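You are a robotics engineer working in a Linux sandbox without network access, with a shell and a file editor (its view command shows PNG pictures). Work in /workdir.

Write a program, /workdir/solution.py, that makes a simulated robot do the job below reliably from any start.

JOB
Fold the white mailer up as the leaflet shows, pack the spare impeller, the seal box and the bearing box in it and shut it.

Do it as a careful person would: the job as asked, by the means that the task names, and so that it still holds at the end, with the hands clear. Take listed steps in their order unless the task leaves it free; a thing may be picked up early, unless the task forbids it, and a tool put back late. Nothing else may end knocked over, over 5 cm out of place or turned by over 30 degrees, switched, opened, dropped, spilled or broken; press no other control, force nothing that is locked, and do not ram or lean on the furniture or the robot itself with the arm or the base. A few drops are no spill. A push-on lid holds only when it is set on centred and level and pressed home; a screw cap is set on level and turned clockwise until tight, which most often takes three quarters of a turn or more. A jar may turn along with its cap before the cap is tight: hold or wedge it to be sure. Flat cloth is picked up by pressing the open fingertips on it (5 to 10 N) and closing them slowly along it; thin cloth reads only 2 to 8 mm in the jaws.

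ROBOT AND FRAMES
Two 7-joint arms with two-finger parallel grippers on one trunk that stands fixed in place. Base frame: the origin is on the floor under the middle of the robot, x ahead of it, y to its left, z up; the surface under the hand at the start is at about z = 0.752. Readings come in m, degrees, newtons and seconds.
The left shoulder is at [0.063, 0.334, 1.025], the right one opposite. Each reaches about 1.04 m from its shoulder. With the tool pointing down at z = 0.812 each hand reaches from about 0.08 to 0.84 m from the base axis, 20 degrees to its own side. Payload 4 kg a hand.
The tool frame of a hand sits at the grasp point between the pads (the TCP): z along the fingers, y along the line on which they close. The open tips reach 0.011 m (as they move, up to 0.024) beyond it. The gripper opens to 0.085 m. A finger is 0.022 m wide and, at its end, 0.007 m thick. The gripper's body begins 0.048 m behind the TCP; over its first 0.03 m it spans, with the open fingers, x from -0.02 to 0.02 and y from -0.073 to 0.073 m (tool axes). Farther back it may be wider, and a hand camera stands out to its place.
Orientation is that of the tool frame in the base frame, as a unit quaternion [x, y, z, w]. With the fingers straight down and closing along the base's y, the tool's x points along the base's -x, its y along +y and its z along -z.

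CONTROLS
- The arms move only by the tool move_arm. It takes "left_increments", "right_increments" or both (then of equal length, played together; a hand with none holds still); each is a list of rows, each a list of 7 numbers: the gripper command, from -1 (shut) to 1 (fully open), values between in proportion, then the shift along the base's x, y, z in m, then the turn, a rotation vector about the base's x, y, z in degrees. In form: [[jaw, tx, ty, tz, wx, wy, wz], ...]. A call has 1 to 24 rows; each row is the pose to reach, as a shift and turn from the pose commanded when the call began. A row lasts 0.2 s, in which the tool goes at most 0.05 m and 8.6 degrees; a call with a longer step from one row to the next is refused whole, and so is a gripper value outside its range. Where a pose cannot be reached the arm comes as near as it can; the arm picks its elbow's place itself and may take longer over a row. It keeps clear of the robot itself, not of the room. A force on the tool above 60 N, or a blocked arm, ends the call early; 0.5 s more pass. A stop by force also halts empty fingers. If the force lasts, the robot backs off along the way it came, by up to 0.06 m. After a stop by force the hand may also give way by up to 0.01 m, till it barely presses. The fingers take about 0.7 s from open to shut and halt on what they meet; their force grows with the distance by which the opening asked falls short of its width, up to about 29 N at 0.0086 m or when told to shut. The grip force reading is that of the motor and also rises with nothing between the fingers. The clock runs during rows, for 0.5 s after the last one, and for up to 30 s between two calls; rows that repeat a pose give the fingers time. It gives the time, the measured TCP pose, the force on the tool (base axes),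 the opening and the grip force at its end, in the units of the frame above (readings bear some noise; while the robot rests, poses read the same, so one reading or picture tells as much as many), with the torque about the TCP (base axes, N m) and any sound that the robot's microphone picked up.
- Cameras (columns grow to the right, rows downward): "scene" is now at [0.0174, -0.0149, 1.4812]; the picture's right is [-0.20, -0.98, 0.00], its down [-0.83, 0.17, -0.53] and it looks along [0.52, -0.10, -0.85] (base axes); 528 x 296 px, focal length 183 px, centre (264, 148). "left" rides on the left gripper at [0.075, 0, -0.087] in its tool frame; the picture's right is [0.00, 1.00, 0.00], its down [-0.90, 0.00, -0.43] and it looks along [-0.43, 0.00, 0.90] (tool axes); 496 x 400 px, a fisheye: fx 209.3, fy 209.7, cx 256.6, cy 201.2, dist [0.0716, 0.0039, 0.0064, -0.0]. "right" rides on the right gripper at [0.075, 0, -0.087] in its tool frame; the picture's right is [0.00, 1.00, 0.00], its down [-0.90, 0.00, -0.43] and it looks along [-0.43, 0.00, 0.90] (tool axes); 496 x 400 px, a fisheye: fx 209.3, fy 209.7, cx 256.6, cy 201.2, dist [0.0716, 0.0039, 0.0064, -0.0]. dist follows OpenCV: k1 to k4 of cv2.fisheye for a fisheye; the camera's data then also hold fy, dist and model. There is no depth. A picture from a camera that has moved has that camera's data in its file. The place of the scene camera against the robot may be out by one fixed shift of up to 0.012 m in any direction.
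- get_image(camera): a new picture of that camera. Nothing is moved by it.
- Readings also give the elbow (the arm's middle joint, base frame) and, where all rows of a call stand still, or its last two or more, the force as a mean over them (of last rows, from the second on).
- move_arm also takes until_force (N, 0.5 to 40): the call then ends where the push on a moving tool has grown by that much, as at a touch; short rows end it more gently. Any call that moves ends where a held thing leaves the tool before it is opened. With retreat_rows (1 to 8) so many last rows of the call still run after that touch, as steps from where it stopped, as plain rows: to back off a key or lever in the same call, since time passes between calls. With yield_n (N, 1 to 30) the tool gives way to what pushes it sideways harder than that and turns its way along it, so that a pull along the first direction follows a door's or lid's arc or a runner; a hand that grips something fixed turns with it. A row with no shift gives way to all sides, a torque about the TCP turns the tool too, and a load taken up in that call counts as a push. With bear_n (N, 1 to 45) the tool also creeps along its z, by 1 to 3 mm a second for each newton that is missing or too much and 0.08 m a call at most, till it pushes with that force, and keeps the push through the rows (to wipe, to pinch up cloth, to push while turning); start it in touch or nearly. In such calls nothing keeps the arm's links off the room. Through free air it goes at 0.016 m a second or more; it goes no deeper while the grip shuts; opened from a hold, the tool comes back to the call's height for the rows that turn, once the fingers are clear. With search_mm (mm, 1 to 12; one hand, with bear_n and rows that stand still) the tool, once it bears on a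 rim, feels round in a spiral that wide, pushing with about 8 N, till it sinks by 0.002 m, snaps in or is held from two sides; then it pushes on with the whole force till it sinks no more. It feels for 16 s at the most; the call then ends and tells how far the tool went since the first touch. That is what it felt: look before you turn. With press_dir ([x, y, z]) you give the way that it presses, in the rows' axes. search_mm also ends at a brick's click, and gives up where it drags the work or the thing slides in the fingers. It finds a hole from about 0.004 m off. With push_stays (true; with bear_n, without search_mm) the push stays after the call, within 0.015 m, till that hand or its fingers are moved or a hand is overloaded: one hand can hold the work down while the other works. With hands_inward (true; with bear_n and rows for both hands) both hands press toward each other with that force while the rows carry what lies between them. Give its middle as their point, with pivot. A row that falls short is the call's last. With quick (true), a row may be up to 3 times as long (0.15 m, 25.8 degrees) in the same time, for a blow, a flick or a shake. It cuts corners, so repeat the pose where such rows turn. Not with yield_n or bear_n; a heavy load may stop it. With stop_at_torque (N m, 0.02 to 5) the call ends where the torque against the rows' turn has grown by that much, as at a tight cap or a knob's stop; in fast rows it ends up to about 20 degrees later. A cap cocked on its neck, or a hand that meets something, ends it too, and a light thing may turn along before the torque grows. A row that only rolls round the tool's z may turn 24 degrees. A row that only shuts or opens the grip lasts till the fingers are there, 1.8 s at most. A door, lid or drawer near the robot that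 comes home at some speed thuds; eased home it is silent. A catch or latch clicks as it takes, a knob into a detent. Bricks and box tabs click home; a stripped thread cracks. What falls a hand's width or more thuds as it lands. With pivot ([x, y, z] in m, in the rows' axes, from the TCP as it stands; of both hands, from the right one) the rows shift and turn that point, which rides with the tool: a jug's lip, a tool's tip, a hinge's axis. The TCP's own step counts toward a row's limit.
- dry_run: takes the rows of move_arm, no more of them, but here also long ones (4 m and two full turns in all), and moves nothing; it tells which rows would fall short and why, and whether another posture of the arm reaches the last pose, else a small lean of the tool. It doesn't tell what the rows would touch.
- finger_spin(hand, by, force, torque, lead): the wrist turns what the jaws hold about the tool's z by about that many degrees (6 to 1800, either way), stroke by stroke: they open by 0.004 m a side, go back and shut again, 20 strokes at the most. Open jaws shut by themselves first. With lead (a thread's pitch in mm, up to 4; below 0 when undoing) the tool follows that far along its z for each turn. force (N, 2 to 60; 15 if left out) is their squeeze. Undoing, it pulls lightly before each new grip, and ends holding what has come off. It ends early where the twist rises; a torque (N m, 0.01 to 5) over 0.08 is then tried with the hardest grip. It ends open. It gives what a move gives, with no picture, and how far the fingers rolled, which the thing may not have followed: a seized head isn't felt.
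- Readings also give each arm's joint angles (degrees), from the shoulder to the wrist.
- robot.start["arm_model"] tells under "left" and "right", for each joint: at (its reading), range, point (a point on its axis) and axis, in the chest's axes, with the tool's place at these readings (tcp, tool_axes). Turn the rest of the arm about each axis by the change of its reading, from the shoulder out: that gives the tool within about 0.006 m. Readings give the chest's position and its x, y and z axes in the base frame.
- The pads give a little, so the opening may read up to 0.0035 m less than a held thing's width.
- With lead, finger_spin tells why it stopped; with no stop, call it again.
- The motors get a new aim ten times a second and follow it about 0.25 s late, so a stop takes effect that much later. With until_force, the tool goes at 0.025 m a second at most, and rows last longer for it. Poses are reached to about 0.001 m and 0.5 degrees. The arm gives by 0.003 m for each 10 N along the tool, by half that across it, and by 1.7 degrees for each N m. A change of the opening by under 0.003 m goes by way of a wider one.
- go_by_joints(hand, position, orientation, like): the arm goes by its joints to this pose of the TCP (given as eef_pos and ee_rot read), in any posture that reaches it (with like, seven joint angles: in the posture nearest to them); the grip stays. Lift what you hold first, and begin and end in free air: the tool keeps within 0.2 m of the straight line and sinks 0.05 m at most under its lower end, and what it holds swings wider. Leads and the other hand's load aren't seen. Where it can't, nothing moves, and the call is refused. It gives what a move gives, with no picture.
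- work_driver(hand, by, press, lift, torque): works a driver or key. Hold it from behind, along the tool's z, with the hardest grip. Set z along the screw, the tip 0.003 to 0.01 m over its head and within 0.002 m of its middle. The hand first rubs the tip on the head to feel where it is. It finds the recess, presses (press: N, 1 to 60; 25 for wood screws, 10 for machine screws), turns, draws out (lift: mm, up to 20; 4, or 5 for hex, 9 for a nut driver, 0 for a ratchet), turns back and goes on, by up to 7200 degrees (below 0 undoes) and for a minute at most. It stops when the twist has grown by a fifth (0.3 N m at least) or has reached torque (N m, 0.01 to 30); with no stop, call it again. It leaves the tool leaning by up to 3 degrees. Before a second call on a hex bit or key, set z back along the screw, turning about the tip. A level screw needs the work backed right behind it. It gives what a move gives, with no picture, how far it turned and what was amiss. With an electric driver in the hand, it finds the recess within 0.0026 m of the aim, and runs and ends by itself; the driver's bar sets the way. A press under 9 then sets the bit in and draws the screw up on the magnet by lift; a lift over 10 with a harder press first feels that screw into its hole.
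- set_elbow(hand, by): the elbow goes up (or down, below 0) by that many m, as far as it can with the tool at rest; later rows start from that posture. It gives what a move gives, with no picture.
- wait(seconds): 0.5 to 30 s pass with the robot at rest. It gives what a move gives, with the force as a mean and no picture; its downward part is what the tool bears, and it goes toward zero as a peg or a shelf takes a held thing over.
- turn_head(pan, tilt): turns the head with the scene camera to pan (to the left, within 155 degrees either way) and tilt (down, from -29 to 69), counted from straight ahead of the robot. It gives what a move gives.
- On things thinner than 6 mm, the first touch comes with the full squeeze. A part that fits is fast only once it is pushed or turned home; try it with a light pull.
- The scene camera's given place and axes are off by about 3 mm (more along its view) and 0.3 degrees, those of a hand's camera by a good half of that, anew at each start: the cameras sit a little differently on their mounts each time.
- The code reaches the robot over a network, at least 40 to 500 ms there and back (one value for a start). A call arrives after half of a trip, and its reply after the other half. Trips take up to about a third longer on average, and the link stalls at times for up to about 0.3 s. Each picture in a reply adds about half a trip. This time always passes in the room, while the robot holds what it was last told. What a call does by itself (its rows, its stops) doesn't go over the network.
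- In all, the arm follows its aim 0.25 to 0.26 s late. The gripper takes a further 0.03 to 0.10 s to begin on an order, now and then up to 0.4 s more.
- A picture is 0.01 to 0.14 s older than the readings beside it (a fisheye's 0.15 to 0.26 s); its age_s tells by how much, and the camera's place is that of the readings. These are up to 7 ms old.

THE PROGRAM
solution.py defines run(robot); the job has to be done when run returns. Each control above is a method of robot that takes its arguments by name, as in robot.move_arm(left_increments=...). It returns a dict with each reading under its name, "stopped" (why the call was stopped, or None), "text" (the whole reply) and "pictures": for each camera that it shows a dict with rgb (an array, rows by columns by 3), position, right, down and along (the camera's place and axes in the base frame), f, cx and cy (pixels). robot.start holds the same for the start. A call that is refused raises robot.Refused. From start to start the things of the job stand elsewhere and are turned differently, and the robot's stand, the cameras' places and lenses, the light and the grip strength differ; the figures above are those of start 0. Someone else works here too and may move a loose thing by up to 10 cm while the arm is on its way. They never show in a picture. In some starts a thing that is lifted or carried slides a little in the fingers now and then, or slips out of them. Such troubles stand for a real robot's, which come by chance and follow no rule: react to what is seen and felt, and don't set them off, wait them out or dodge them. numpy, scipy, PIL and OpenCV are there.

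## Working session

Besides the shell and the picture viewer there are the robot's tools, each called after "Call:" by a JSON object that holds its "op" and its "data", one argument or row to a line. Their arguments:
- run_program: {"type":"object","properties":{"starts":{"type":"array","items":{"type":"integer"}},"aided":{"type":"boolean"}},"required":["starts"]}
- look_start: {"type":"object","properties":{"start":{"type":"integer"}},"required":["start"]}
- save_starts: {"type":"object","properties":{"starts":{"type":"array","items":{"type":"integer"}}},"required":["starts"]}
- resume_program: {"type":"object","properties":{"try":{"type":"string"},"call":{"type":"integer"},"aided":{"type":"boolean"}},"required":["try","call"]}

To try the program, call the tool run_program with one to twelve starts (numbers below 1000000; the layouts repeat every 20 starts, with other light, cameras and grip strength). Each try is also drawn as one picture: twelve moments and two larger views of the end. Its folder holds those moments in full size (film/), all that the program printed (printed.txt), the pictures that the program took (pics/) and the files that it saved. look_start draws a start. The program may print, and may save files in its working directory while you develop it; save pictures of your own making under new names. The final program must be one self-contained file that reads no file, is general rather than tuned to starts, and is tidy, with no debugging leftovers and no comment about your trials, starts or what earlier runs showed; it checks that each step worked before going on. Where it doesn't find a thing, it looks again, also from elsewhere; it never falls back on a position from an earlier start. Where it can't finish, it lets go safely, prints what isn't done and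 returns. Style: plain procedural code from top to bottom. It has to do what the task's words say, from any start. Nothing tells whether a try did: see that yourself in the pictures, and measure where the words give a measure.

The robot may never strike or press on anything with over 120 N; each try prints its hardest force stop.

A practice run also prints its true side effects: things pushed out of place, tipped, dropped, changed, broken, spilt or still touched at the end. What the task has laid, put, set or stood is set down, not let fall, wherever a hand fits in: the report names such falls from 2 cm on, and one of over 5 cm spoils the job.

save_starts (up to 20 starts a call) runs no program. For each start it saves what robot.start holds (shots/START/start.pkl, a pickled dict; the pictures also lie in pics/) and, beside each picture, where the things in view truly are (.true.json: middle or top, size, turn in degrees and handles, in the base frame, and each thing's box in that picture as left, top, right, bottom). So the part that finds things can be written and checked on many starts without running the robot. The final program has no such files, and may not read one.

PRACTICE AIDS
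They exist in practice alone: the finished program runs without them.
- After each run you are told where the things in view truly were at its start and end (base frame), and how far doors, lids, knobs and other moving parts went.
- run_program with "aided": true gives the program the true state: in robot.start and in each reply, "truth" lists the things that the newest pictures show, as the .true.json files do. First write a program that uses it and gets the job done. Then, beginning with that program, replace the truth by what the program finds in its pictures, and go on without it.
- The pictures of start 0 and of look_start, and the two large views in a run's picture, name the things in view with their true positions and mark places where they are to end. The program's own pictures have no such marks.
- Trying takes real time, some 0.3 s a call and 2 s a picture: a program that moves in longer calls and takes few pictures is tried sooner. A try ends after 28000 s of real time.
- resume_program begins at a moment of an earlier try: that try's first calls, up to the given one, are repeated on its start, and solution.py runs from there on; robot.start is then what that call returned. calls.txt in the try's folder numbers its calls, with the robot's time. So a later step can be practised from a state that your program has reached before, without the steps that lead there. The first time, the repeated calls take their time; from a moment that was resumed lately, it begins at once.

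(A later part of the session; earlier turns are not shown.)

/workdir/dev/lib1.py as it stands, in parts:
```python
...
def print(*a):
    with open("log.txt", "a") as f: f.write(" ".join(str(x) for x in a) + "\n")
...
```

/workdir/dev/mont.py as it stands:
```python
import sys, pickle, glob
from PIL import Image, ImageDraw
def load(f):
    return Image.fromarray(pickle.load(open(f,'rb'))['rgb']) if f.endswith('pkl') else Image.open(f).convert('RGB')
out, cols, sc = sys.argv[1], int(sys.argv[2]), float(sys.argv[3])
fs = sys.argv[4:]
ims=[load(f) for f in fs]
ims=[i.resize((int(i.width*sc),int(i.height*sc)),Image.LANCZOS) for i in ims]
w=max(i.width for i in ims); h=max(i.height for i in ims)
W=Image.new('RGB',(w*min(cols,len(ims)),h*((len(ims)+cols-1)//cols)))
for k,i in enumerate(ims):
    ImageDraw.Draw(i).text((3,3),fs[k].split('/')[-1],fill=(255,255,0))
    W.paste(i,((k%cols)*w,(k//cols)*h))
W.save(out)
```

Call:
{"op": "run_program", "data": {
  "starts": [6,8,17,10],
  "aided": true
}}

```text
start 6: the program ran to its end; ended at 43 s after 23 calls; force stops 0; side effects: none; picture: runs/039_start6/film.png
truly, at the start (base frame, m): white mailer middle [0.564, -0.017, 0.753], turned 110.0 degrees; spare impeller middle [0.407, 0.263, 0.76], turned -16.0 degrees; white mailer inside top [0.56, -0.019, 0.755], turned 110.0 degrees; seal box middle [0.532, -0.24, 0.76], turned -73.0 degrees; bearing box middle [0.368, -0.459, 0.76], turned -179.0 degrees; white mailer right back ear middle [0.443, 0.058, 0.753], turned to 0.0 degrees (shut 90.0, open 0.0); white mailer right wall top middle [0.504, 0.144, 0.753], turned to 0.0 degrees (shut 90.0, open 0.0); white mailer right outer wall middle [0.518, 0.106, 0.753], turned to -0.0 degrees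 (shut 90.0, open 0.0); white mailer right inner wall middle [0.49, 0.181, 0.753], turned to 0.0 degrees (shut 90.0, open 0.0); white mailer right lid wing middle [0.361, 0.025, 0.753], turned to 0.0 degrees (shut 90.0, open 0.0); white mailer right front ear middle [0.607, 0.119, 0.753], turned to -0.0 degrees (shut 90.0, open 0.0); white mailer back wall middle [0.48, -0.048, 0.753], turned to -0.0 degrees (shut 90.0, open 0.0); white mailer left lid wing middle [0.437, -0.181, 0.753], turned to 0.0 degrees (shut 90.0, open 0.0); white mailer left inner wall middle [0.637, -0.216, 0.753], turned to 0.0 degrees (shut 90.0, open 0.0); white mailer left back ear middle [0.521, -0.153, 0.753], turned to 0.0 degrees (shut 90.0, open 0.0); white mailer left wall top middle [0.623, -0.178, 0.753], turned to 0.0 degrees (shut 90.0, open 0.0)
truly, at the end (base frame, m): white mailer middle [0.564, -0.017, 0.753], turned 110.0 degrees; spare impeller middle [0.407, 0.263, 0.76], turned -16.0 degrees; white mailer inside top [0.56, -0.019, 0.755], turned 110.0 degrees; seal box middle [0.532, -0.24, 0.76], turned -73.0 degrees; bearing box middle [0.368, -0.459, 0.76], turned -179.0 degrees; white mailer right inner wall middle [0.49, 0.181, 0.753], turned to 0.0 degrees (shut 90.0, open 0.0); white mailer right wall top middle [0.504, 0.144, 0.753], turned to 0.0 degrees (shut 90.0, open 0.0); white mailer right outer wall middle [0.518, 0.106, 0.753], turned to -0.0 degrees (shut 90.0, open 0.0); white mailer right back ear middle [0.443, 0.058, 0.753], turned to 0.0 degrees (shut 90.0, open 0.0); white mailer right lid wing middle [0.361, 0.025, 0.753], turned to 0.0 degrees (shut 90.0, open 0.0); white mailer right front ear middle [0.607, 0.119, 0.753], turned to -0.0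 degrees (shut 90.0, open 0.0); white mailer left lid wing middle [0.437, -0.181, 0.753], turned to 0.0 degrees (shut 90.0, open 0.0); white mailer back wall middle [0.48, -0.048, 0.753], turned to -0.0 degrees (shut 90.0, open 0.0); white mailer left back ear middle [0.521, -0.153, 0.753], turned to 0.0 degrees (shut 90.0, open 0.0); white mailer lid middle [0.398, -0.079, 0.753], turned to -0.0 degrees (shut 90.0, open 0.0); white mailer front wall middle [0.647, 0.014, 0.753], turned to -0.0 degrees (shut 90.0, open 0.0)
truly, parts that move: white mailer right back ear turns from 90 (shut) to 0 (open) degrees: 0 at the start, 0 to 0 on the way, 0 at the end; white mailer right wall top turns from 90 (shut) to 0 (open) degrees: 0 at the start, 0 to 0 on the way, 0 at the end; white mailer right outer wall turns from 90 (shut) to 0 (open) degrees: -0 at the start, -0 to -0 on the way, -0 at the end; white mailer right inner wall turns from 90 (shut) to 0 (open) degrees: 0 at the start, 0 to 0 on the way, 0 at the end; white mailer right lid wing turns from 90 (shut) to 0 (open) degrees: 0 at the start, 0 to 0 on the way, 0 at the end; white mailer right front ear turns from 90 (shut) to 0 (open) degrees: -0 at the start, -0 to -0 on the way, -0 at the end; white mailer back wall turns from 90 (shut) to 0 (open) degrees: -0 at the start, -0 to -0 on the way, -0 at the end; white mailer left lid wing turns from 90 (shut) to 0 (open) degrees: 0 at the start, 0 to 0 on the way, 0 at the end

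start 8: the program ran to its end; ended at 39 s after 23 calls; force stops 0; side effects: none; picture: runs/039_start8/film.png
truly, at the start (base frame, m): white mailer middle [0.5, 0.117, 0.753], turned -143.0 degrees; spare impeller middle [0.524, 0.335, 0.76], turned 160.0 degrees; white mailer inside top [0.502, 0.114, 0.755], turned -143.0 degrees; seal box middle [0.558, -0.285, 0.76], turned -109.0 degrees; bearing box middle [0.481, -0.222, 0.76], turned 122.0 degrees; white mailer right lid wing middle [0.518, -0.089, 0.753], turned to 0.0 degrees (shut 90.0, open 0.0); white mailer front wall middle [0.446, 0.187, 0.753], turned to -0.0 degrees (shut 90.0, open 0.0); white mailer left front ear middle [0.537, 0.255, 0.753], turned to -0.0 degrees (shut 90.0, open 0.0); white mailer left outer wall middle [0.604, 0.196, 0.753], turned to -0.0 degrees (shut 90.0, open 0.0); white mailer left wall top middle [0.637, 0.22, 0.753], turned to 0.0 degrees (shut 90.0, open 0.0); white mailer right back ear middle [0.463, -0.021, 0.753], turned to 0.0 degrees (shut 90.0, open 0.0); white mailer tuck flap middle [0.657, -0.091, 0.753], turned to -0.0 degrees (shut 90.0, open 0.0); white mailer back wall middle [0.554, 0.046, 0.753], turned to -0.0 degrees (shut 90.0, open 0.0); white mailer left back ear middle [0.643, 0.115, 0.753], turned to 0.0 degrees (shut 90.0, open 0.0); white mailer right front ear middle [0.357, 0.118, 0.753], turned to -0.0 degrees (shut 90.0, open 0.0); white mailer left inner wall middle [0.669, 0.245, 0.753], turned to 0.0 degrees (shut 90.0, open 0.0)
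truly, at the end (base frame, m): white mailer middle [0.5, 0.117, 0.753], turned -143.0 degrees; spare impeller middle [0.524, 0.335, 0.76], turned 160.0 degrees; white mailer inside top [0.502, 0.114, 0.755], turned -143.0 degrees; seal box middle [0.558, -0.285, 0.76], turned -109.0 degrees; bearing box middle [0.481, -0.222, 0.76], turned 122.0 degrees; white mailer left front ear middle [0.537, 0.255, 0.753], turned to -0.0 degrees (shut 90.0, open 0.0); white mailer right lid wing middle [0.518, -0.089, 0.753], turned to 0.0 degrees (shut 90.0, open 0.0); white mailer left wall top middle [0.637, 0.22, 0.753], turned to 0.0 degrees (shut 90.0, open 0.0); white mailer left outer wall middle [0.604, 0.196, 0.753], turned to -0.0 degrees (shut 90.0, open 0.0); white mailer front wall middle [0.446, 0.187, 0.753], turned to -0.0 degrees (shut 90.0, open 0.0); white mailer left inner wall middle [0.669, 0.245, 0.753], turned to 0.0 degrees (shut 90.0, open 0.0); white mailer right back ear middle [0.463, -0.021, 0.753], turned to 0.0 degrees (shut 90.0, open 0.0); white mailer tuck flap middle [0.657, -0.091, 0.753], turned to -0.0 degrees (shut 90.0, open 0.0); white mailer lid middle [0.606, -0.024, 0.753], turned to -0.0 degrees (shut 90.0, open 0.0); white mailer left back ear middle [0.643, 0.115, 0.753], turned to 0.0 degrees (shut 90.0, open 0.0); white mailer right inner wall middle [0.331, -0.011, 0.753], turned to -0.0 degrees (shut 90.0, open 0.0)
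truly, parts that move: white mailer right lid wing turns from 90 (shut) to 0 (open) degrees: 0 at the start, 0 to 0 on the way, 0 at the end; white mailer front wall turns from 90 (shut) to 0 (open) degrees: -0 at the start, -0 to -0 on the way, -0 at the end; white mailer left front ear turns from 90 (shut) to 0 (open) degrees: -0 at the start, -0 to -0 on the way, -0 at the end; white mailer left outer wall turns from 90 (shut) to 0 (open) degrees: -0 at the start, -0 to -0 on the way, -0 at the end; white mailer left wall top turns from 90 (shut) to 0 (open) degrees: 0 at the start, 0 to 0 on the way, 0 at the end; white mailer right back ear turns from 90 (shut) to 0 (open) degrees: 0 at the start, 0 to 0 on the way, 0 at the end; white mailer tuck flap turns from 90 (shut) to 0 (open) degrees: -0 at the start, -0 to -0 on the way, -0 at the end; white mailer back wall turns from 90 (shut) to 0 (open) degrees: -0 at the start, -0 to -0 on the way, -0 at the end

start 17: the program ran to its end; ended at 36 s after 23 calls; force stops 0; side effects: none; picture: runs/039_start17/film.png
truly, at the start (base frame, m): white mailer middle [0.559, -0.032, 0.753], turned -120.0 degrees; spare impeller middle [0.512, 0.337, 0.76], turned -50.0 degrees; white mailer inside top [0.563, -0.034, 0.755], turned -120.0 degrees; seal box middle [0.563, -0.266, 0.76], turned -25.0 degrees; bearing box middle [0.612, -0.338, 0.76], turned 88.0 degrees; white mailer right inner wall middle [0.455, -0.216, 0.753], turned to 0.0 degrees (shut 90.0, open 0.0); white mailer right back ear middle [0.58, -0.174, 0.753], turned to 0.0 degrees (shut 90.0, open 0.0); white mailer right wall top middle [0.475, -0.182, 0.753], turned to 0.0 degrees (shut 90.0, open 0.0); white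 mailer right lid wing middle [0.658, -0.214, 0.753], turned to 0.0 degrees (shut 90.0, open 0.0); white mailer right outer wall middle [0.495, -0.146, 0.753], turned to -0.0 degrees (shut 90.0, open 0.0); white mailer front wall middle [0.482, 0.011, 0.753], turned to -0.0 degrees (shut 90.0, open 0.0); white mailer left front ear middle [0.539, 0.109, 0.753], turned to -0.0 degrees (shut 90.0, open 0.0); white mailer right front ear middle [0.428, -0.087, 0.753], turned to -0.0 degrees (shut 90.0, open 0.0); white mailer back wall middle [0.637, -0.076, 0.753], turned to -0.0 degrees (shut 90.0, open 0.0); white mailer lid middle [0.713, -0.119, 0.753], turned to -0.0 degrees (shut 90.0, open 0.0); white mailer left outer wall middle [0.624, 0.082, 0.753], turned to -0.0 degrees (shut 90.0, open 0.0)
truly, at the end (base frame, m): white mailer middle [0.559, -0.032, 0.753], turned -120.0 degrees; spare impeller middle [0.512, 0.337, 0.76], turned -50.0 degrees; white mailer inside top [0.563, -0.034, 0.755], turned -120.0 degrees; seal box middle [0.563, -0.266, 0.76], turned -25.0 degrees; bearing box middle [0.612, -0.338, 0.76], turned 88.0 degrees; white mailer right lid wing middle [0.658, -0.214, 0.753], turned to 0.0 degrees (shut 90.0, open 0.0); white mailer right back ear middle [0.58, -0.174, 0.753], turned to 0.0 degrees (shut 90.0, open 0.0); white mailer right inner wall middle [0.455, -0.216, 0.753], turned to 0.0 degrees (shut 90.0, open 0.0); white mailer right wall top middle [0.475, -0.182, 0.753], turned to 0.0 degrees (shut 90.0, open 0.0); white mailer right outer wall middle [0.495, -0.146, 0.753], turned to -0.0 degrees (shut 90.0, open 0.0); white mailer left front ear middle [0.539, 0.109, 0.753], turned to -0.0 degrees (shut 90.0, open 0.0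); white mailer lid middle [0.713, -0.119, 0.753], turned to -0.0 degrees (shut 90.0, open 0.0); white mailer left inner wall middle [0.664, 0.152, 0.753], turned to 0.0 degrees (shut 90.0, open 0.0); white mailer tuck flap middle [0.786, -0.161, 0.753], turned to -0.0 degrees (shut 90.0, open 0.0); white mailer left wall top middle [0.644, 0.117, 0.753], turned to 0.0 degrees (shut 90.0, open 0.0); white mailer back wall middle [0.637, -0.076, 0.753], turned to -0.0 degrees (shut 90.0, open 0.0)
truly, parts that move: white mailer right inner wall turns from 90 (shut) to 0 (open) degrees: 0 at the start, 0 to 0 on the way, 0 at the end; white mailer right back ear turns from 90 (shut) to 0 (open) degrees: 0 at the start, 0 to 0 on the way, 0 at the end; white mailer right wall top turns from 90 (shut) to 0 (open) degrees: 0 at the start, 0 to 0 on the way, 0 at the end; white mailer right lid wing turns from 90 (shut) to 0 (open) degrees: 0 at the start, 0 to 0 on the way, 0 at the end; white mailer right outer wall turns from 90 (shut) to 0 (open) degrees: -0 at the start, -0 to -0 on the way, -0 at the end; white mailer front wall turns from 90 (shut) to 0 (open) degrees: -0 at the start, -0 to -0 on the way, -0 at the end; white mailer left front ear turns from 90 (shut) to 0 (open) degrees: -0 at the start, -0 to -0 on the way, -0 at the end; white mailer right front ear turns from 90 (shut) to 0 (open) degrees: -0 at the start, -0 to -0 on the way, -0 at the end

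start 10: the program ran to its end; ended at 31 s after 23 calls; force stops 0; side effects: none; picture: runs/039_start10/film.png
truly, at the start (base frame, m): white mailer middle [0.38, 0.057, 0.753], turned -81.0 degrees; spare impeller middle [0.453, 0.419, 0.76], turned 121.0 degrees; white mailer inside top [0.384, 0.057, 0.755], turned -81.0 degrees; seal box middle [0.3, -0.147, 0.76], turned -68.0 degrees; bearing box middle [0.473, -0.325, 0.76], turned 37.0 degrees; white mailer left lid wing middle [0.535, 0.193, 0.753], turned to 0.0 degrees (shut 90.0, open 0.0); white mailer left back ear middle [0.448, 0.182, 0.753], turned to 0.0 degrees (shut 90.0, open 0.0); white mailer left wall top middle [0.352, 0.226, 0.753], turned to 0.0 degrees (shut 90.0, open 0.0); white mailer left outer wall middle [0.359, 0.186, 0.753], turned to -0.0 degrees (shut 90.0, open 0.0); white mailer left inner wall middle [0.346, 0.266, 0.753], turned to 0.0 degrees (shut 90.0, open 0.0); white mailer lid middle [0.554, 0.085, 0.753], turned to -0.0 degrees (shut 90.0, open 0.0); white mailer back wall middle [0.468, 0.071, 0.753], turned to -0.0 degrees (shut 90.0, open 0.0); white mailer right inner wall middle [0.414, -0.152, 0.753], turned to 0.0 degrees (shut 90.0, open 0.0); white mailer right wall top middle [0.408, -0.113, 0.753], turned to 0.0 degrees (shut 90.0, open 0.0); white mailer right back ear middle [0.485, -0.04, 0.753], turned to 0.0 degrees (shut 90.0, open 0.0); white mailer tuck flap middle [0.637, 0.099, 0.753], turned to -0.0 degrees (shut 90.0, open 0.0)
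truly, at the end (base frame, m): white mailer middle [0.38, 0.057, 0.753], turned -81.0 degrees; spare impeller middle [0.453, 0.419, 0.76], turned 121.0 degrees; white mailer inside top [0.384, 0.057, 0.755], turned -81.0 degrees; seal box middle [0.3, -0.147, 0.76], turned -68.0 degrees; bearing box middle [0.473, -0.325, 0.76], turned 37.0 degrees; white mailer right inner wall middle [0.414, -0.152, 0.753], turned to 0.0 degrees (shut 90.0, open 0.0); white mailer left inner wall middle [0.346, 0.266, 0.753], turned to 0.0 degrees (shut 90.0, open 0.0); white mailer left wall top middle [0.352, 0.226, 0.753], turned to 0.0 degrees (shut 90.0, open 0.0); white mailer right wall top middle [0.408, -0.113, 0.753], turned to 0.0 degrees (shut 90.0, open 0.0); white mailer left back ear middle [0.448, 0.182, 0.753], turned to 0.0 degrees (shut 90.0, open 0.0); white mailer left lid wing middle [0.535, 0.193, 0.753], turned to 0.0 degrees (shut 90.0, open 0.0); white mailer left outer wall middle [0.359, 0.186, 0.753], turned to -0.0 degrees (shut 90.0, open 0.0); white mailer right outer wall middle [0.401, -0.073, 0.753], turned to -0.0 degrees (shut 90.0, open 0.0); white mailer right back ear middle [0.485, -0.04, 0.753], turned to 0.0 degrees (shut 90.0, open 0.0); white mailer right front ear middle [0.312, -0.069, 0.753], turned to -0.0 degrees (shut 90.0, open 0.0); white mailer right lid wing middle [0.571, -0.023, 0.753], turned to 0.0 degrees (shut 90.0, open 0.0)
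truly, parts that move: white mailer left lid wing turns from 90 (shut) to 0 (open) degrees: 0 at the start, 0 to 0 on the way, 0 at the end; white mailer left back ear turns from 90 (shut) to 0 (open) degrees: 0 at the start, 0 to 0 on the way, 0 at the end; white mailer left wall top turns from 90 (shut) to 0 (open) degrees: 0 at the start, 0 to 0 on the way, 0 at the end; white mailer left outer wall turns from 90 (shut) to 0 (open) degrees: -0 at the start, -0 to -0 on the way, -0 at the end; white mailer left inner wall turns from 90 (shut) to 0 (open) degrees: 0 at the start, 0 to 0 on the way, 0 at the end; white mailer lid turns from 90 (shut) to 0 (open) degrees: -0 at the start, -0 to -0 on the way, -0 at the end; white mailer back wall turns from 90 (shut) to 0 (open) degrees: -0 at the start, -0 to -0 on the way, -0 at the end; white mailer right inner wall turns from 90 (shut) to 0 (open) degrees: 0 at the start, 0 to 0 on the way, 0 at the end
```

```bash
cd /workdir; ls runs | tail -4; ls runs/039*; cat runs/04[0-2]*/log.txt runs/039*/log.txt | cut -c1-200; python3 dev/mont.py /tmp/m.png 4 0.8 runs/040*/*.pkl runs/039*/0{09,10}*.pkl
```

```text
039_start10
039_start17
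039_start6
039_start8
runs/039_start10:
001_a_scene.pkl
002_a_left.pkl
003_a_right.pkl
004_b_left.pkl
005_b_right.pkl
006_c_left.pkl
007_c_right.pkl
008_sparer_left.pkl
009_sealx_right.pkl
010_bearingx_right.pkl
calls.txt
film
film.png
full.txt
log.txt
pics
printed.txt
solution.py

runs/039_start17:
001_a_scene.pkl
002_a_left.pkl
003_a_right.pkl
004_b_left.pkl
005_b_right.pkl
006_c_left.pkl
007_c_right.pkl
008_sparer_left.pkl
009_sealx_right.pkl
010_bearingx_right.pkl
calls.txt
film
film.png
full.txt
log.txt
pics
printed.txt
solution.py

runs/039_start6:
001_a_scene.pkl
002_a_left.pkl
003_a_right.pkl
004_b_left.pkl
005_b_right.pkl
006_c_left.pkl
007_c_right.pkl
008_sparer_left.pkl
009_sealx_right.pkl
010_bearingx_right.pkl
calls.txt
film
film.png
full.txt
log.txt
pics
printed.txt
solution.py

runs/039_start8:
001_a_scene.pkl
002_a_left.pkl
003_a_right.pkl
004_b_left.pkl
005_b_right.pkl
006_c_left.pkl
007_c_right.pkl
008_sparer_left.pkl
009_sealx_right.pkl
010_bearingx_right.pkl
calls.txt
film
film.png
full.txt
log.txt
pics
printed.txt
solution.py
end     L(-744,-21,150)F(-1,-0,0)g71.1 R(0,-1,149)F(0,-0,0)g70.3 | (-382,-93,1) y-81 t0  #23
end     L(-676,-99,150)F(0,1,-1)g70.3 R(-1,0,148)F(-0,0,-1)g70.7 | (-306,-53,1) y-120 t0  #23
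end     L(-722,39,152)F(0,-1,-0)g70.0 R(-1,0,148)F(-0,0,-1)g70.1 | (-442,196,1) y110 t0  #23
end     L(-557,45,149)F(-1,-1,0)g70.5 R(0,-1,150)F(1,1,-0)g70.3 | (-339,19,1) y-143 t0  #23cat: 'runs/04[0-2]*/log.txt': No such file or directory
Traceback (most recent call last):
  File "/workdir/dev/mont.py", line 7, in <module>
    ims=[load(f) for f in fs]
         ~~~~^^^
  File "/workdir/dev/mont.py", line 4, in load
    return Image.fromarray(pickle.load(open(f,'rb'))['rgb']) if f.endswith('pkl') else Image.open(f).convert('RGB')
                                       ~~~~^^^^^^^^
FileNotFoundError: [Errno 2] No such file or directory: 'runs/040*/*.pkl'
```

View /tmp/m.png

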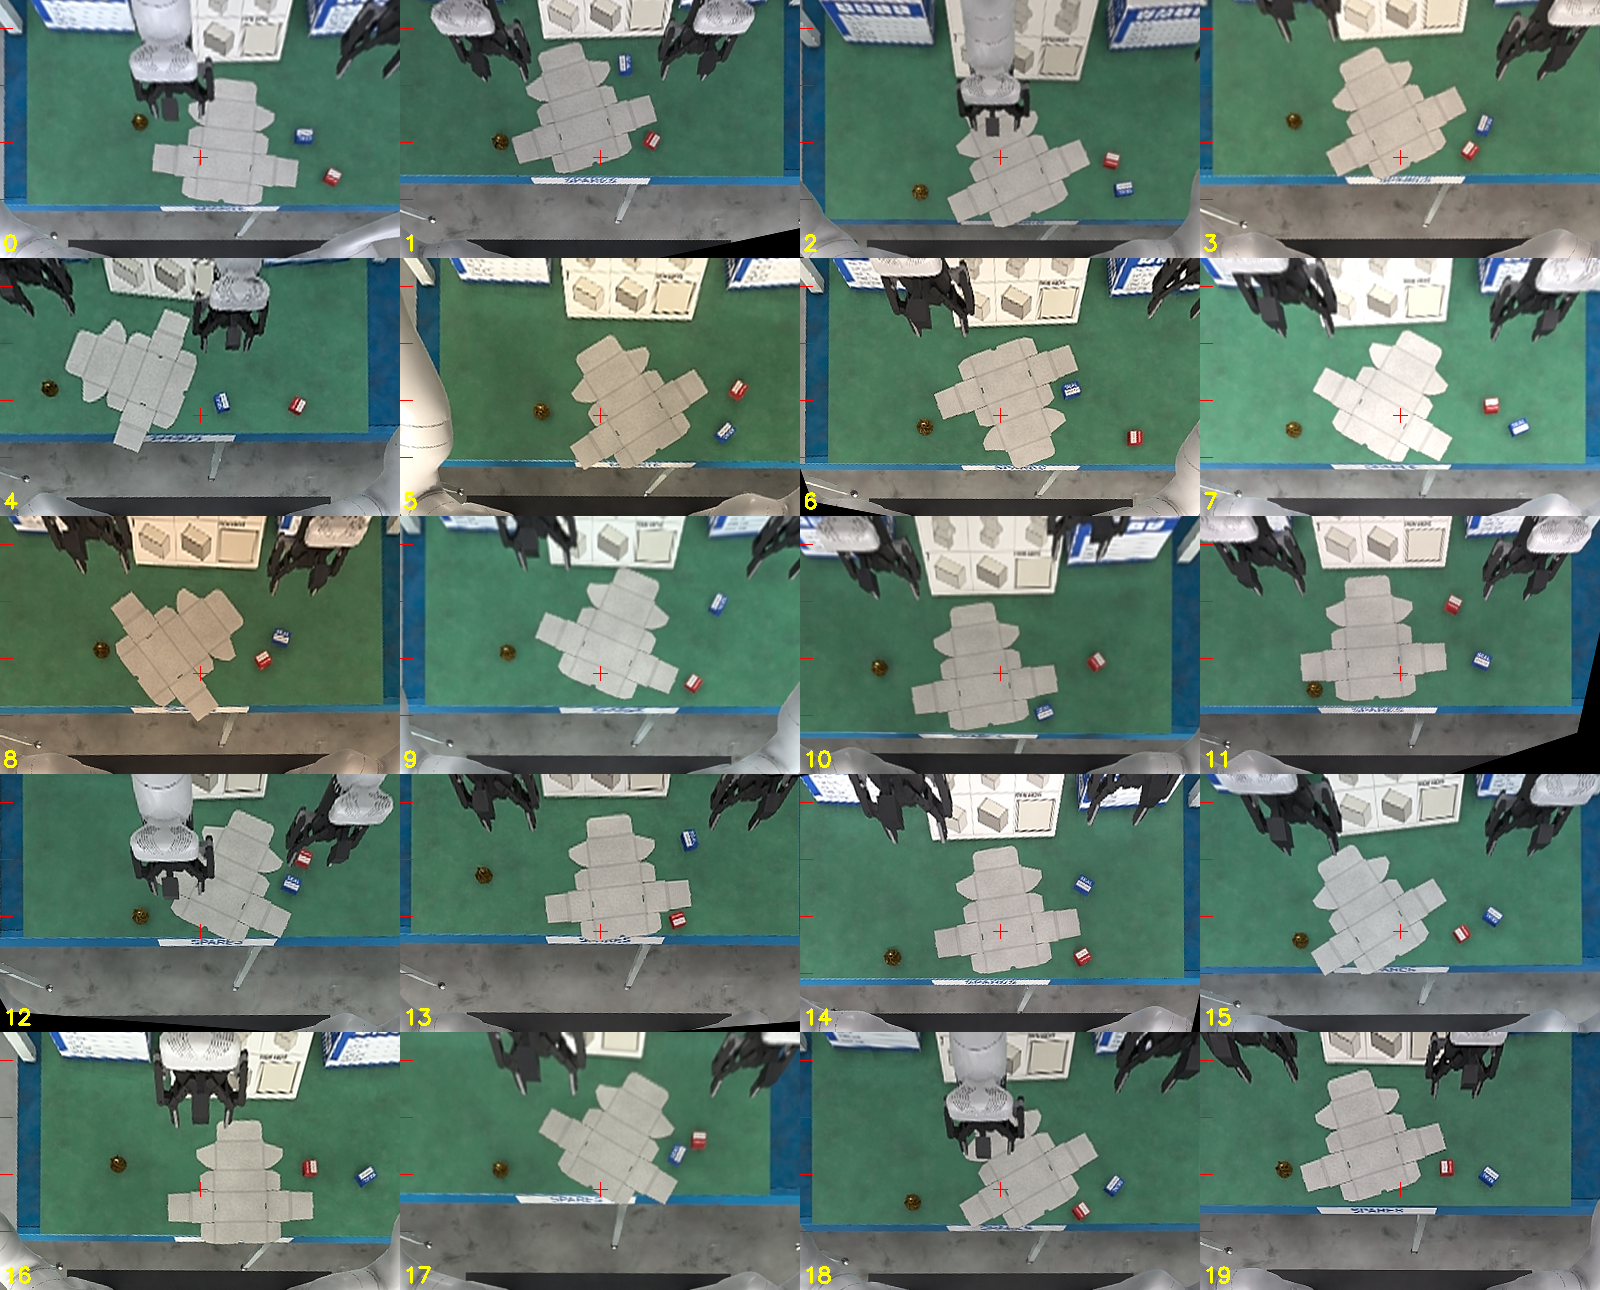

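```bash
cd /workdir && python3 dev/mont.py /tmp/m.png 4 0.8 runs/039_start8/*.pkl runs/039_start17/0{08,09,10}*.pkl runs/039_start10/0{08,09,10}*.pkl; ls -la --time-style=full-iso runs/039*/log.txt; python3 -c "
import pickle
p=pickle.load(open('runs/039_start8/004_b_left.pkl','rb')); print({k:v for k,v in p.items() if k not in('rgb','truth','r')})"
```

```text
-rw-r--r-- 1 agent agent 93 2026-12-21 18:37:02.644947891 +0000 runs/039_start10/log.txt
-rw-r--r-- 1 agent agent 94 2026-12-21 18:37:05.535727784 +0000 runs/039_start17/log.txt
-rw-r--r-- 1 agent agent 93 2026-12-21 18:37:08.756258298 +0000 runs/039_start6/log.txt
-rw-r--r-- 1 agent agent 92 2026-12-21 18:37:02.547080168 +0000 runs/039_start8/log.txt
{'position': array([0.4997, 0.2188, 1.0148]), 'right': array([-0.0011,  1.    , -0.0024]), 'down': array([0.9035, 0.0021, 0.4286]), 'along': array([ 0.4286, -0.0017, -0.9035]), 'f': 209.3, 'cx': 256.6, 'cy': 201.2, 'fy': 209.7, 'dist': array([ 0.0716,  0.0039,  0.0064, -0.    ]), 'model': 'fisheye', 'age_s': 0.193}
```

View /tmp/m.png

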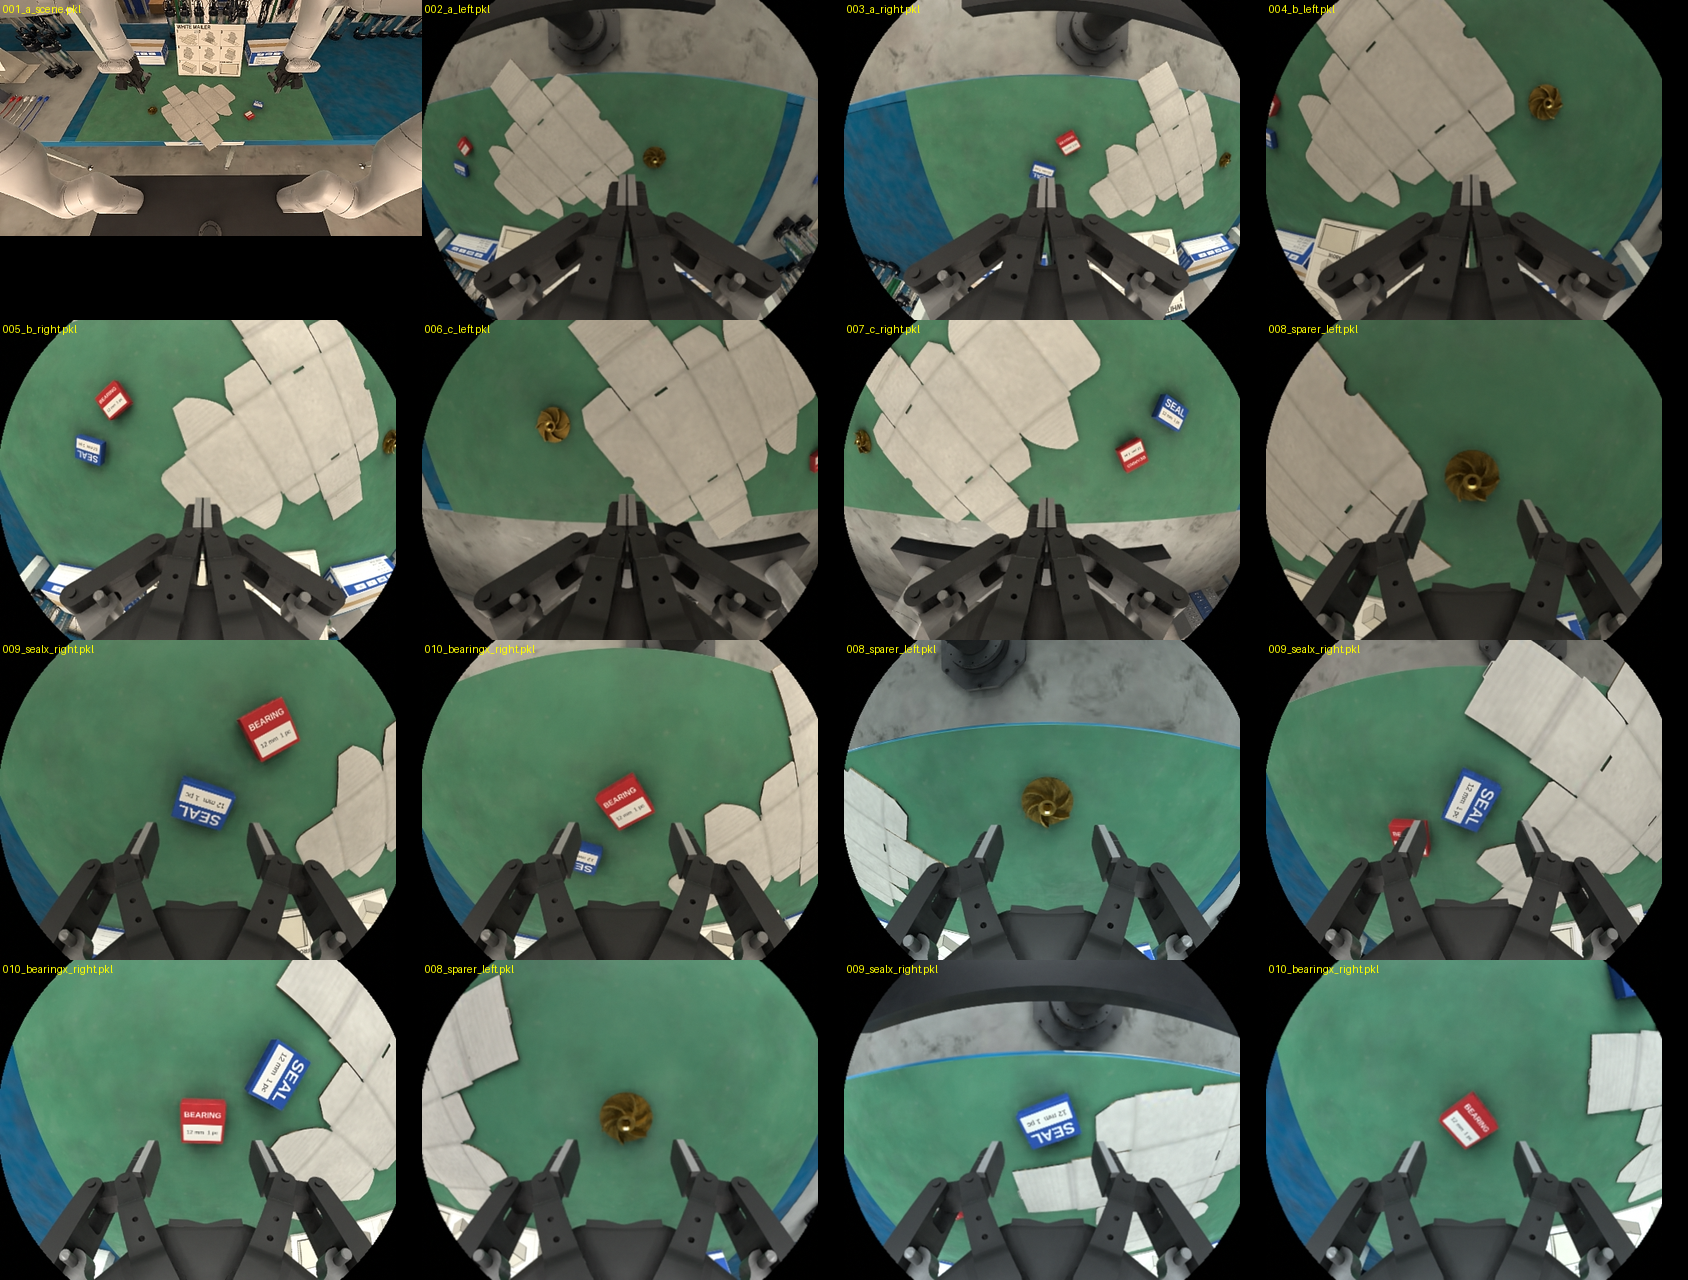

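```bash
mkdir -p /workdir/src && cd /workdir/src && cat > a_head.py <<'EOF'
"""Fold the white mailer, pack the three spares in it and shut it.

Lengths are in mm and angles in degrees. The box frame has its origin on the
table under the middle of the mailer's floor, u to the right, v toward the lid
and z up. A side s is +1 for the right and -1 for the left.
"""
import cv2
import numpy as np
from scipy.spatial.transform import Rotation

TABLE = 752.0
HALF = 1.35             # half the thickness of the card
WALL_V = 51.4           # creases of the front and back walls
WALL_U = 93.4           # creases of the side walls
RIM = 76.0              # height of the lid's hinge
LID = 99.7              # from the lid's hinge to the tuck's crease
HANDS = ("left", "right")
PARTS = {"spare impeller": (56, 56), "seal box": (56, 42), "bearing box": (44, 44)}
PART_HEIGHT = 16.0

state = {}


class Trouble(Exception):
    """A step did not work."""


def sind(a):
    return np.sin(np.radians(a))


def cosd(a):
    return np.cos(np.radians(a))


def wrap(a, period=360):
    return (a + period / 2) % period - period / 2


def turned(p, a):
    """Points or vectors turned about the vertical."""
    p = np.array(p, float)
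    p[..., :2] = p[..., :2] @ [[cosd(a), sind(a)], [-sind(a), cosd(a)]]
    return p


def to_base(p, place=None):
    x, y, yaw = state["box"] if place is None else place
    return turned(p, yaw) + [x, y, TABLE][:np.shape(p)[-1]]


def to_box(p, place=None):
    x, y, yaw = state["box"] if place is None else place
    return turned(np.array(p) - [x, y, TABLE][:np.shape(p)[-1]], -yaw)


EOF
cat > b_shape.py <<'EOF'
# ---------------------------------------------------------------- shapes

def mirrored(half):
    return half + [(-u, v) for u, v in reversed(half)]


def mailer_panels():
    """name: (parent, point on the crease, crease axis, outline on the flat blank)"""
    ear = [(90, 55), (134, 55), (138, 59), (138, 109), (113, 122.5), (90, 124)]
    wing = [(81.5, 127.5), (100, 131), (118, 141), (135, 155), (148.5, 170), (148.5, 196), (81.5, 219.5)]
    panels = {
        "floor": (None, None, None, mirrored([(WALL_U, -WALL_V), (WALL_U, WALL_V)])),
        "front": ("floor", (0, -WALL_V), (-1, 0), mirrored([(90, -126), (90, -WALL_V)])),
        "back": ("floor", (0, WALL_V), (1, 0), mirrored([(90, WALL_V), (90, 125.8)])),
        "lid": ("back", (0, 125.8), (1, 0), mirrored([(82.5, 125.8), (82.5, 225.5)])),
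        "tuck": ("lid", (0, 225.5), (1, 0), mirrored([(78, 225.5), (78, 275), (72, 289), (58, 295)])),
    }
    for s in (1, -1):
        for name, parent, crease, outline in (
                ("back ear", "back", 90, ear),
                ("front ear", "front", 90, [(u, -v) for u, v in ear]),
                ("outer", "floor", WALL_U, [(WALL_U, -53.5), (168, -53.5), (168, 53.5), (WALL_U, 53.5)]),
                ("top", ("outer", s), 168, [(168, -49), (175, -49), (175, 49), (168, 49)]),
                ("inner", ("top", s), 175, [(175, -49), (248.5, -46), (248.5, 46), (175, 49)]),
                ("wing", "lid", 81.5, wing)):
            panels[name, s] = (parent, (s * crease, 0), (0, -s), [(s * u, v) for u, v in outline])
    return panels


def rim_points(outline, half, step):
    """Points along an outline on both faces of a slab, each with a second point just ahead of it."""
    corners = np.array(outline, float)
    points, ahead = [], []
    for a, b in zip(corners, np.roll(corners, -1, 0)):
        length = np.linalg.norm(b - a)
        n = max(1, round(length / step))
        points.append(a + np.outer(np.arange(n) + 0.5, b - a) / n)
        ahead.append(points[-1] + (b - a) / length)
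    return np.array([[np.c_[np.vstack(p), np.full(len(np.vstack(p)), z)] for z in (-half, half)]
                     for p in (points, ahead)])


PANELS = mailer_panels()
RIMS = {name: rim_points(panel[3], HALF, 4) for name, panel in PANELS.items()}


def mailer_shape(values):
    """The slabs of the mailer in the base frame, from its place and the angles of its creases."""
    frames = {}
    for name, (parent, pivot, axis, _) in PANELS.items():
        if parent is None:
            frames[name] = turned(np.eye(3), values["yaw"]).T, np.array([values["x"], values["y"], TABLE + HALF])
            continue
        axes, origin = frames[parent]
        fold = cv2.Rodrigues(np.r_[axis, 0.0] * np.radians(values.get(name, 0)))[0]
        pivot = np.r_[pivot, 0.0]
        frames[name] = axes @ fold, origin + axes @ (pivot - fold @ pivot)
    return [RIMS[name] @ axes.T + origin for name, (axes, origin) in frames.items()]


def part_outline(name):
    a, b = np.array(PARTS[name]) / 2
    if name == "spare impeller":
        return np.array([(a * cosd(t), a * sind(t)) for t in range(0, 360, 10)])
    return np.array(mirrored([(a, -b), (a, b)]))


def draw_blank(image, pixels, value=1):
    """Fill the flat blank into a map; pixels turns box points into its columns and rows."""
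    for panel in PANELS.values():
        cv2.fillPoly(image, [np.int32(np.round(pixels(np.array(panel[3], float)) * 16))], value, shift=4)


EOF
cat > c_vision.py <<'EOF'
# ---------------------------------------------------------------- seeing

def prepared(picture, camera):
    """A picture with its place in mm and a map of how green each pixel is (the mat is about 1)."""
    rgb = cv2.GaussianBlur(picture["rgb"].astype(np.float32), (0, 0), 0.7)
    red, green, blue = cv2.split(rgb)
    excess = np.minimum(green - red, 1.5 * (green - blue)) / (red + green + blue + 60)
    mat = excess > 0.035
    level = np.median(excess[mat]) if mat.any() else 0.1
    return dict(picture, camera=camera, rgb=rgb, green=np.clip(excess / level, -0.3, 1.0),
                position=np.array(picture["position"]) * 1000,
                axes=np.array([picture["right"], picture["down"], picture["along"]]))


def project(view, points, mount=None):
    """Pixels of base points. A mount error is a shift and a small turn in the camera's axes."""
    p = (points - view["position"]) @ view["axes"].T
    mount = state["mounts"].get(view["camera"]) if mount is None else mount
    if mount is not None:
        p = p - mount[:3] + np.cross(np.radians(mount[3:]), p)
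    if "dist" in view:
        r = np.hypot(p[..., 0], p[..., 1]) + 1e-9
        t = np.arctan2(r, p[..., 2])
        scale = t * np.polyval(np.r_[view["dist"][::-1], 1], t * t) / r
    else:
        scale = 1 / np.maximum(p[..., 2], 1e-3)
    return p[..., :2] * scale[..., None] * [view["f"], view.get("fy", view["f"])] + [view["cx"], view["cy"]]


def sample(image, pixels):
    pixels = np.clip(pixels, -50, 2000).astype(np.float32)
    return cv2.remap(image, pixels[..., 0], pixels[..., 1], cv2.INTER_LINEAR)


def outline_matches(view, slabs, reach, mount):
    """Pair the points on a shape's silhouette with the nearest steps to green in the picture.

    Gives for each pair the point's index and face, the outward normal and the pixel of the
    step, and the number of silhouette points that have the mat beside them.
    """
    cover = np.zeros(view["green"].shape, np.uint8)
    pixels = [project(view, slab, mount) for slab in slabs]
    for slab in pixels:
        for share in (0, 0.33, 0.67, 1):
            face = slab[0, 0] + share * (slab[0, 1] - slab[0, 0])
            cv2.fillPoly(cover, [np.int32(np.clip(face, -2000, 2000) * 16)], 1, shift=4)
    points, ahead = np.concatenate(pixels, axis=2)
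    normal = (ahead[0] - points[0])[:, ::-1] * [1, -1]
    normal /= np.linalg.norm(normal, axis=1, keepdims=True) + 1e-9
    index, face, normal = np.tile(np.arange(len(normal)), 2), None, np.vstack([normal, -normal])
    face = np.argmax((points[:, index] * normal).sum(-1), axis=0)
    at = points[face, index]
    beyond = sample(cover, at[:, None] + normal[:, None] * np.array([[2.5], [5.0]]))
    inside = (at > 8).all(1) & (at < np.array(cover.shape[::-1]) - 8).all(1)
    keep = inside & (beyond.max(1) == 0) & (sample(cover, (at - 2.5 * normal)[:, None])[:, 0] > 0)
    index, face, normal, at = index[keep], face[keep], normal[keep], at[keep]
    if len(index) == 0:
        return index, face, normal, at, 0
    steps = np.arange(-reach - 3, reach + 3.1, 0.5)
    profile = sample(view["green"], at[:, None] + normal[:, None] * steps[:, None])
    kernel = np.float32([[-1, -2, -3, -4, -4, -3, 0, 3, 4, 4, 3, 2, 1]]) / 17
    rise = cv2.filter2D(profile, -1, kernel)
    best = 6 + np.argmax((rise - 0.25 * np.abs(steps) / reach)[:, 6:-6], axis=1)
    before, peak, after = (rise[np.arange(len(best)), best + k] for k in (-1, 0, 1))
    shift = steps[best] + 0.5 * np.clip((after - before) / (2 * (2 * peak - before - after) + 1e-6), -1, 1)
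    good = (peak > 0.35) & (peak >= before) & (peak >= after)
    found = at + normal * shift[:, None]
    return index[good], face[good], normal[good], found[good], int((profile.max(1) > 0.6).sum())


def fit(views, shape, guess, spread, reaches=(14, 9, 6, 4, 3, 3)):
    """Fit the values named in spread (their uncertainty) so that a shape's silhouette meets the pictures.

    Values named (camera, 0..5) are mount errors. Gives the values, the number of silhouette
    points that match and their share of those that could.
    """
    spread = dict(spread, bleed=0.5)
    names, sigma = list(spread), np.array(list(spread.values()), float)
    values = {**dict.fromkeys(names, 0.0), **guess}
    start = np.array([values[name] for name in names])

    def mount(values, view):
        if (view["camera"], 0) in values:
            return np.array([values[view["camera"], k] for k in range(6)])

    def misses(values, matches):
        points = np.concatenate(shape(values), axis=2)[0]
        return np.concatenate([
            ((project(view, points[face, index], mount(values, view)) - found) * normal).sum(1) + values["bleed"]
            for view, (index, face, normal, found, _) in zip(views, matches)])

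    for reach in reaches:
        matches = [outline_matches(view, shape(values), reach, mount(values, view)) for view in views]
        miss = misses(values, matches)
        slope = np.array([(misses({**values, name: values[name] + 0.01}, matches) - miss) / 0.01 for name in names]).T
        now = np.array([values[name] for name in names])
        step = np.zeros(len(names))
        for _ in range(4):
            weight = 0.3 / (1 + ((miss + slope @ step) / (0.25 * reach)) ** 2) ** 2
            step = -np.linalg.solve(slope.T * weight @ slope + np.diag(sigma ** -2),
                                    slope.T * weight @ miss + (now - start) / sigma ** 2)
        values.update(zip(names, now + step))
    count = int((np.abs(miss + slope @ step) < 1.5).sum())
    return values, count, count / max(1, sum(match[4] for match in matches))


CELL = 4.0
GRID = np.stack(np.meshgrid(np.arange(120, 1040, CELL), np.arange(-800, 800, CELL), indexing="ij"), -1)


def map_pixels(points):
    return (np.asarray(points)[..., 1::-1] - GRID[0, 0, ::-1]) / CELL


def from_above(view, layer, height=0, grid=GRID):
    """A picture's layer as it lies on a level plane over the table."""
    return sample(view[layer], project(view, np.dstack([grid, np.full(grid.shape[:2], TABLE + height)])))


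def search_blank(view):
    """The place where the flat blank fills a gap in the mat best."""
    card = 1 - np.clip(from_above(view, "green"), 0, 1)
    card = cv2.copyMakeBorder(card, 80, 80, 80, 80, cv2.BORDER_CONSTANT, value=1)
    best = (-np.inf, None)
    for yaw in range(-180, 180, 4):
        blank = np.zeros((161, 161), np.float32)
        draw_blank(blank, lambda p: turned(p, yaw)[:, ::-1] / CELL + 80)
        around = cv2.dilate(blank, np.ones((13, 13))) - blank
        score = cv2.matchTemplate(card, blank / blank.sum() - around / around.sum(), cv2.TM_CCORR)
        cell = np.unravel_index(np.argmax(score), score.shape)
        if score[cell] > best[0]:
            best = (score[cell], np.r_[GRID[cell], yaw])
    return best


EOF
cat > /workdir/dev/v.py <<'EOF'
import pickle, glob, time, numpy as np, cv2
for f in ('a_head','b_shape','c_vision'): exec(open(f'/workdir/src/{f}.py').read())
np.set_printoptions(precision=2,suppress=True,linewidth=160)
state['mounts']={}
def load(f):
    p=pickle.load(open(f,'rb')); return prepared(p,f.split('_')[-1][:-4])
def tr(v,n='white mailer'):
    for t in v['truth'] or []:
        if t['name']==n: return np.r_[np.array(t['centre'][:2])*1000,t['yaw']]
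def overlay(view,slabs,reach=3):
    im=cv2.resize(np.clip(view['rgb'],0,255).astype(np.uint8),None,fx=2,fy=2,interpolation=cv2.INTER_CUBIC)
    for s in slabs:
        for p in project(view,s)[0].reshape(-1,2): cv2.circle(im,tuple(np.int32((p*2+0.5)*16)),6,(0,0,255),-1,cv2.LINE_AA,4)
    m=outline_matches(view,slabs,reach,None)
    for p in m[3]: cv2.circle(im,tuple(np.int32((p*2+0.5)*16)),14,(255,0,0),-1,cv2.LINE_AA,4)
    return im
EOF
cat > /tmp/c.py <<'EOF'
import sys; sys.path.insert(0,'/workdir/dev')
from v import *
acc=[]
for s in (6,8,10,17):
    V=[load(f) for f in sorted(glob.glob(f'/workdir/runs/039_start{s}/00[1-7]*.pkl'))]
    T=[tr(v) for v in V if tr(v) is not None][0]
    t=time.time(); sc,p=search_blank(V[0]); print(s,T,'coarse',round(sc,2),p,round(time.time()-t,2))
    g=dict(zip(('x','y','yaw'),p)); sp=dict(x=30,y=30,yaw=10)
    for v in V:
        r,c,sh=fit([v],mailer_shape,g,sp); print('   ',v['camera'],np.array([r['x'],r['y'],r['yaw']])-T,round(r['bleed'],2),c,round(sh,2))
    t=time.time(); r,c,sh=fit(V[1:],mailer_shape,g,sp); print('  all',np.array([r['x'],r['y'],r['yaw']])-T,c,round(sh,2),round(time.time()-t,2))
    sp.update({(h,k):1.5 if k<3 else 0.2 for h in HANDS for k in range(6)})
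    t=time.time(); r,c,sh=fit(V[1:],mailer_shape,r,sp,(4,3,3)); print('  cal',np.array([r['x'],r['y'],r['yaw']])-T,c,round(sh,2),round(time.time()-t,2),round(r['bleed'],2),*[np.array([r[h,k] for k in range(6)]) for h in HANDS])
    state['mounts']={h:np.array([r[h,k] for k in range(6)]) for h in HANDS}
    g2=to_base(np.stack(np.meshgrid(np.arange(-270,270,0.4),np.arange(310,-140,-0.4)),-1),(r['x'],r['y'],r['yaw']))
    for v in V[3:]:
        o=from_above(v,'rgb',2,g2); w=((o.sum(-1)>170)*1.0/(np.linalg.norm(g2-v['position'][:2],axis=-1)**2+150**2)**3)[...,None]; acc.append((o*w,w))
    state['mounts']={}
im=np.clip(sum(a for a,b in acc)/(sum(b for a,b in acc)+1e-30),0,255).astype(np.uint8)
for pn in PANELS.values():
    P=(np.array(pn[3])*[1,-1]+[270,310])/0.4; cv2.polylines(im,[np.int32(P*16)],True,(255,0,0),1,cv2.LINE_AA,4)
cv2.imwrite('/tmp/m.png',im[...,::-1])
EOF
python3 /tmp/c.py
```

```text
6 [564. -17. 110.] coarse 0.76 [568. -16. 112.] 0.44
    scene [ 0.3  -3.71  0.13] 0.66 227 0.56
    left [-2.33 -2.87  0.39] 0.55 139 0.33
    right [-0.08 -0.85  0.4 ] 0.12 179 0.48
    left [-1.47 -1.81  0.34] 0.66 139 0.4
    right [ 0.85 -0.82  0.33] 0.03 174 0.52
    left [1.03 1.98 0.42] 0.12 190 0.63
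    right [-1.37 -1.31  0.42] -0.09 172 0.58
  all [-0.55 -0.8   0.49] 797 0.38 0.29
  cal [-0.23  0.14  0.39] 935 0.45 0.24 0.23 [ 0.61  0.7   1.04  0.1  -0.19 -0.03] [ 0.71  0.13 -2.09 -0.05  0.09  0.03]
8 [ 500.  117. -143.] coarse 0.66 [ 516.  128. -144.] 0.43
    scene [8.45 8.13 0.44] 0.7 226 0.61
    left [-2.21 -2.28  0.16] 0.54 120 0.39
    right [ 0.59 -4.56 -0.11] 0.17 188 0.48
    left [-1.54 -2.53  0.09] 0.38 84 0.26
    right [ 0.82 -3.46 -0.06] 0.11 214 0.61
    left [ 3.24  0.82 -0.05] 0.3 63 0.25
    right [-1.63  1.09 -0.05] 0.15 152 0.57
  all [ 0.47 -3.82 -0.02] 615 0.33 0.3
  cal [-0.51 -1.09  0.  ] 748 0.39 0.3 0.26 [-0.27  0.77  2.3   0.12 -0.09 -0.18] [ 1.68 -1.12 -0.83  0.04 -0.11  0.04]
10 [380.  57. -81.] coarse 0.75 [396.  56. -80.] 0.4
    scene [13.85 -2.12  0.  ] 0.73 198 0.48
    left [-1.77 -3.9   0.4 ] 0.57 133 0.3
    right [ 1.63 -2.12  0.2 ] 0.06 236 0.56
    left [-1.59 -3.79  0.41] 0.56 122 0.37
    right [ 1.08 -1.12  0.23] -0.03 164 0.51
    left [2.32 1.48 0.46] 0.3 92 0.27
    right [-0.84  1.84  0.24] 0.01 154 0.45
  all [ 0.61 -1.8   0.23] 697 0.32 0.29
  cal [ 0.17 -0.06  0.38] 941 0.42 0.25 0.11 [ 1.46  0.76  2.42  0.06 -0.14 -0.08] [ 0.53 -0.24 -1.04 -0.04 -0.14 -0.  ]
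17 [ 559.  -32. -120.] coarse 0.66 [ 572.  -28. -120.] 0.4
    scene [4.94 3.69 0.04] 0.69 135 0.39
    left [ 3.85 -2.75  0.59] 0.12 124 0.35
    right [-2.16 -3.28  0.64] 0.0 156 0.64
    left [ 3.48 -2.55  0.5 ] 0.24 119 0.33
    right [ 0.31 -2.12  0.46] -0.02 179 0.56
    left [-1.18  1.58  0.53] 0.13 99 0.35
    right [2.48 0.38 0.57] 0.21 142 0.53
  all [ 0.74 -1.77  0.43] 524 0.29 0.28
  cal [ 1.11 -0.56  0.57] 964 0.53 0.25 0.06 [ 1.15 -1.65 -0.09 -0.1  -0.08 -0.02] [ 0.22  0.53 -0.05  0.17 -0.16 -0.01]
```

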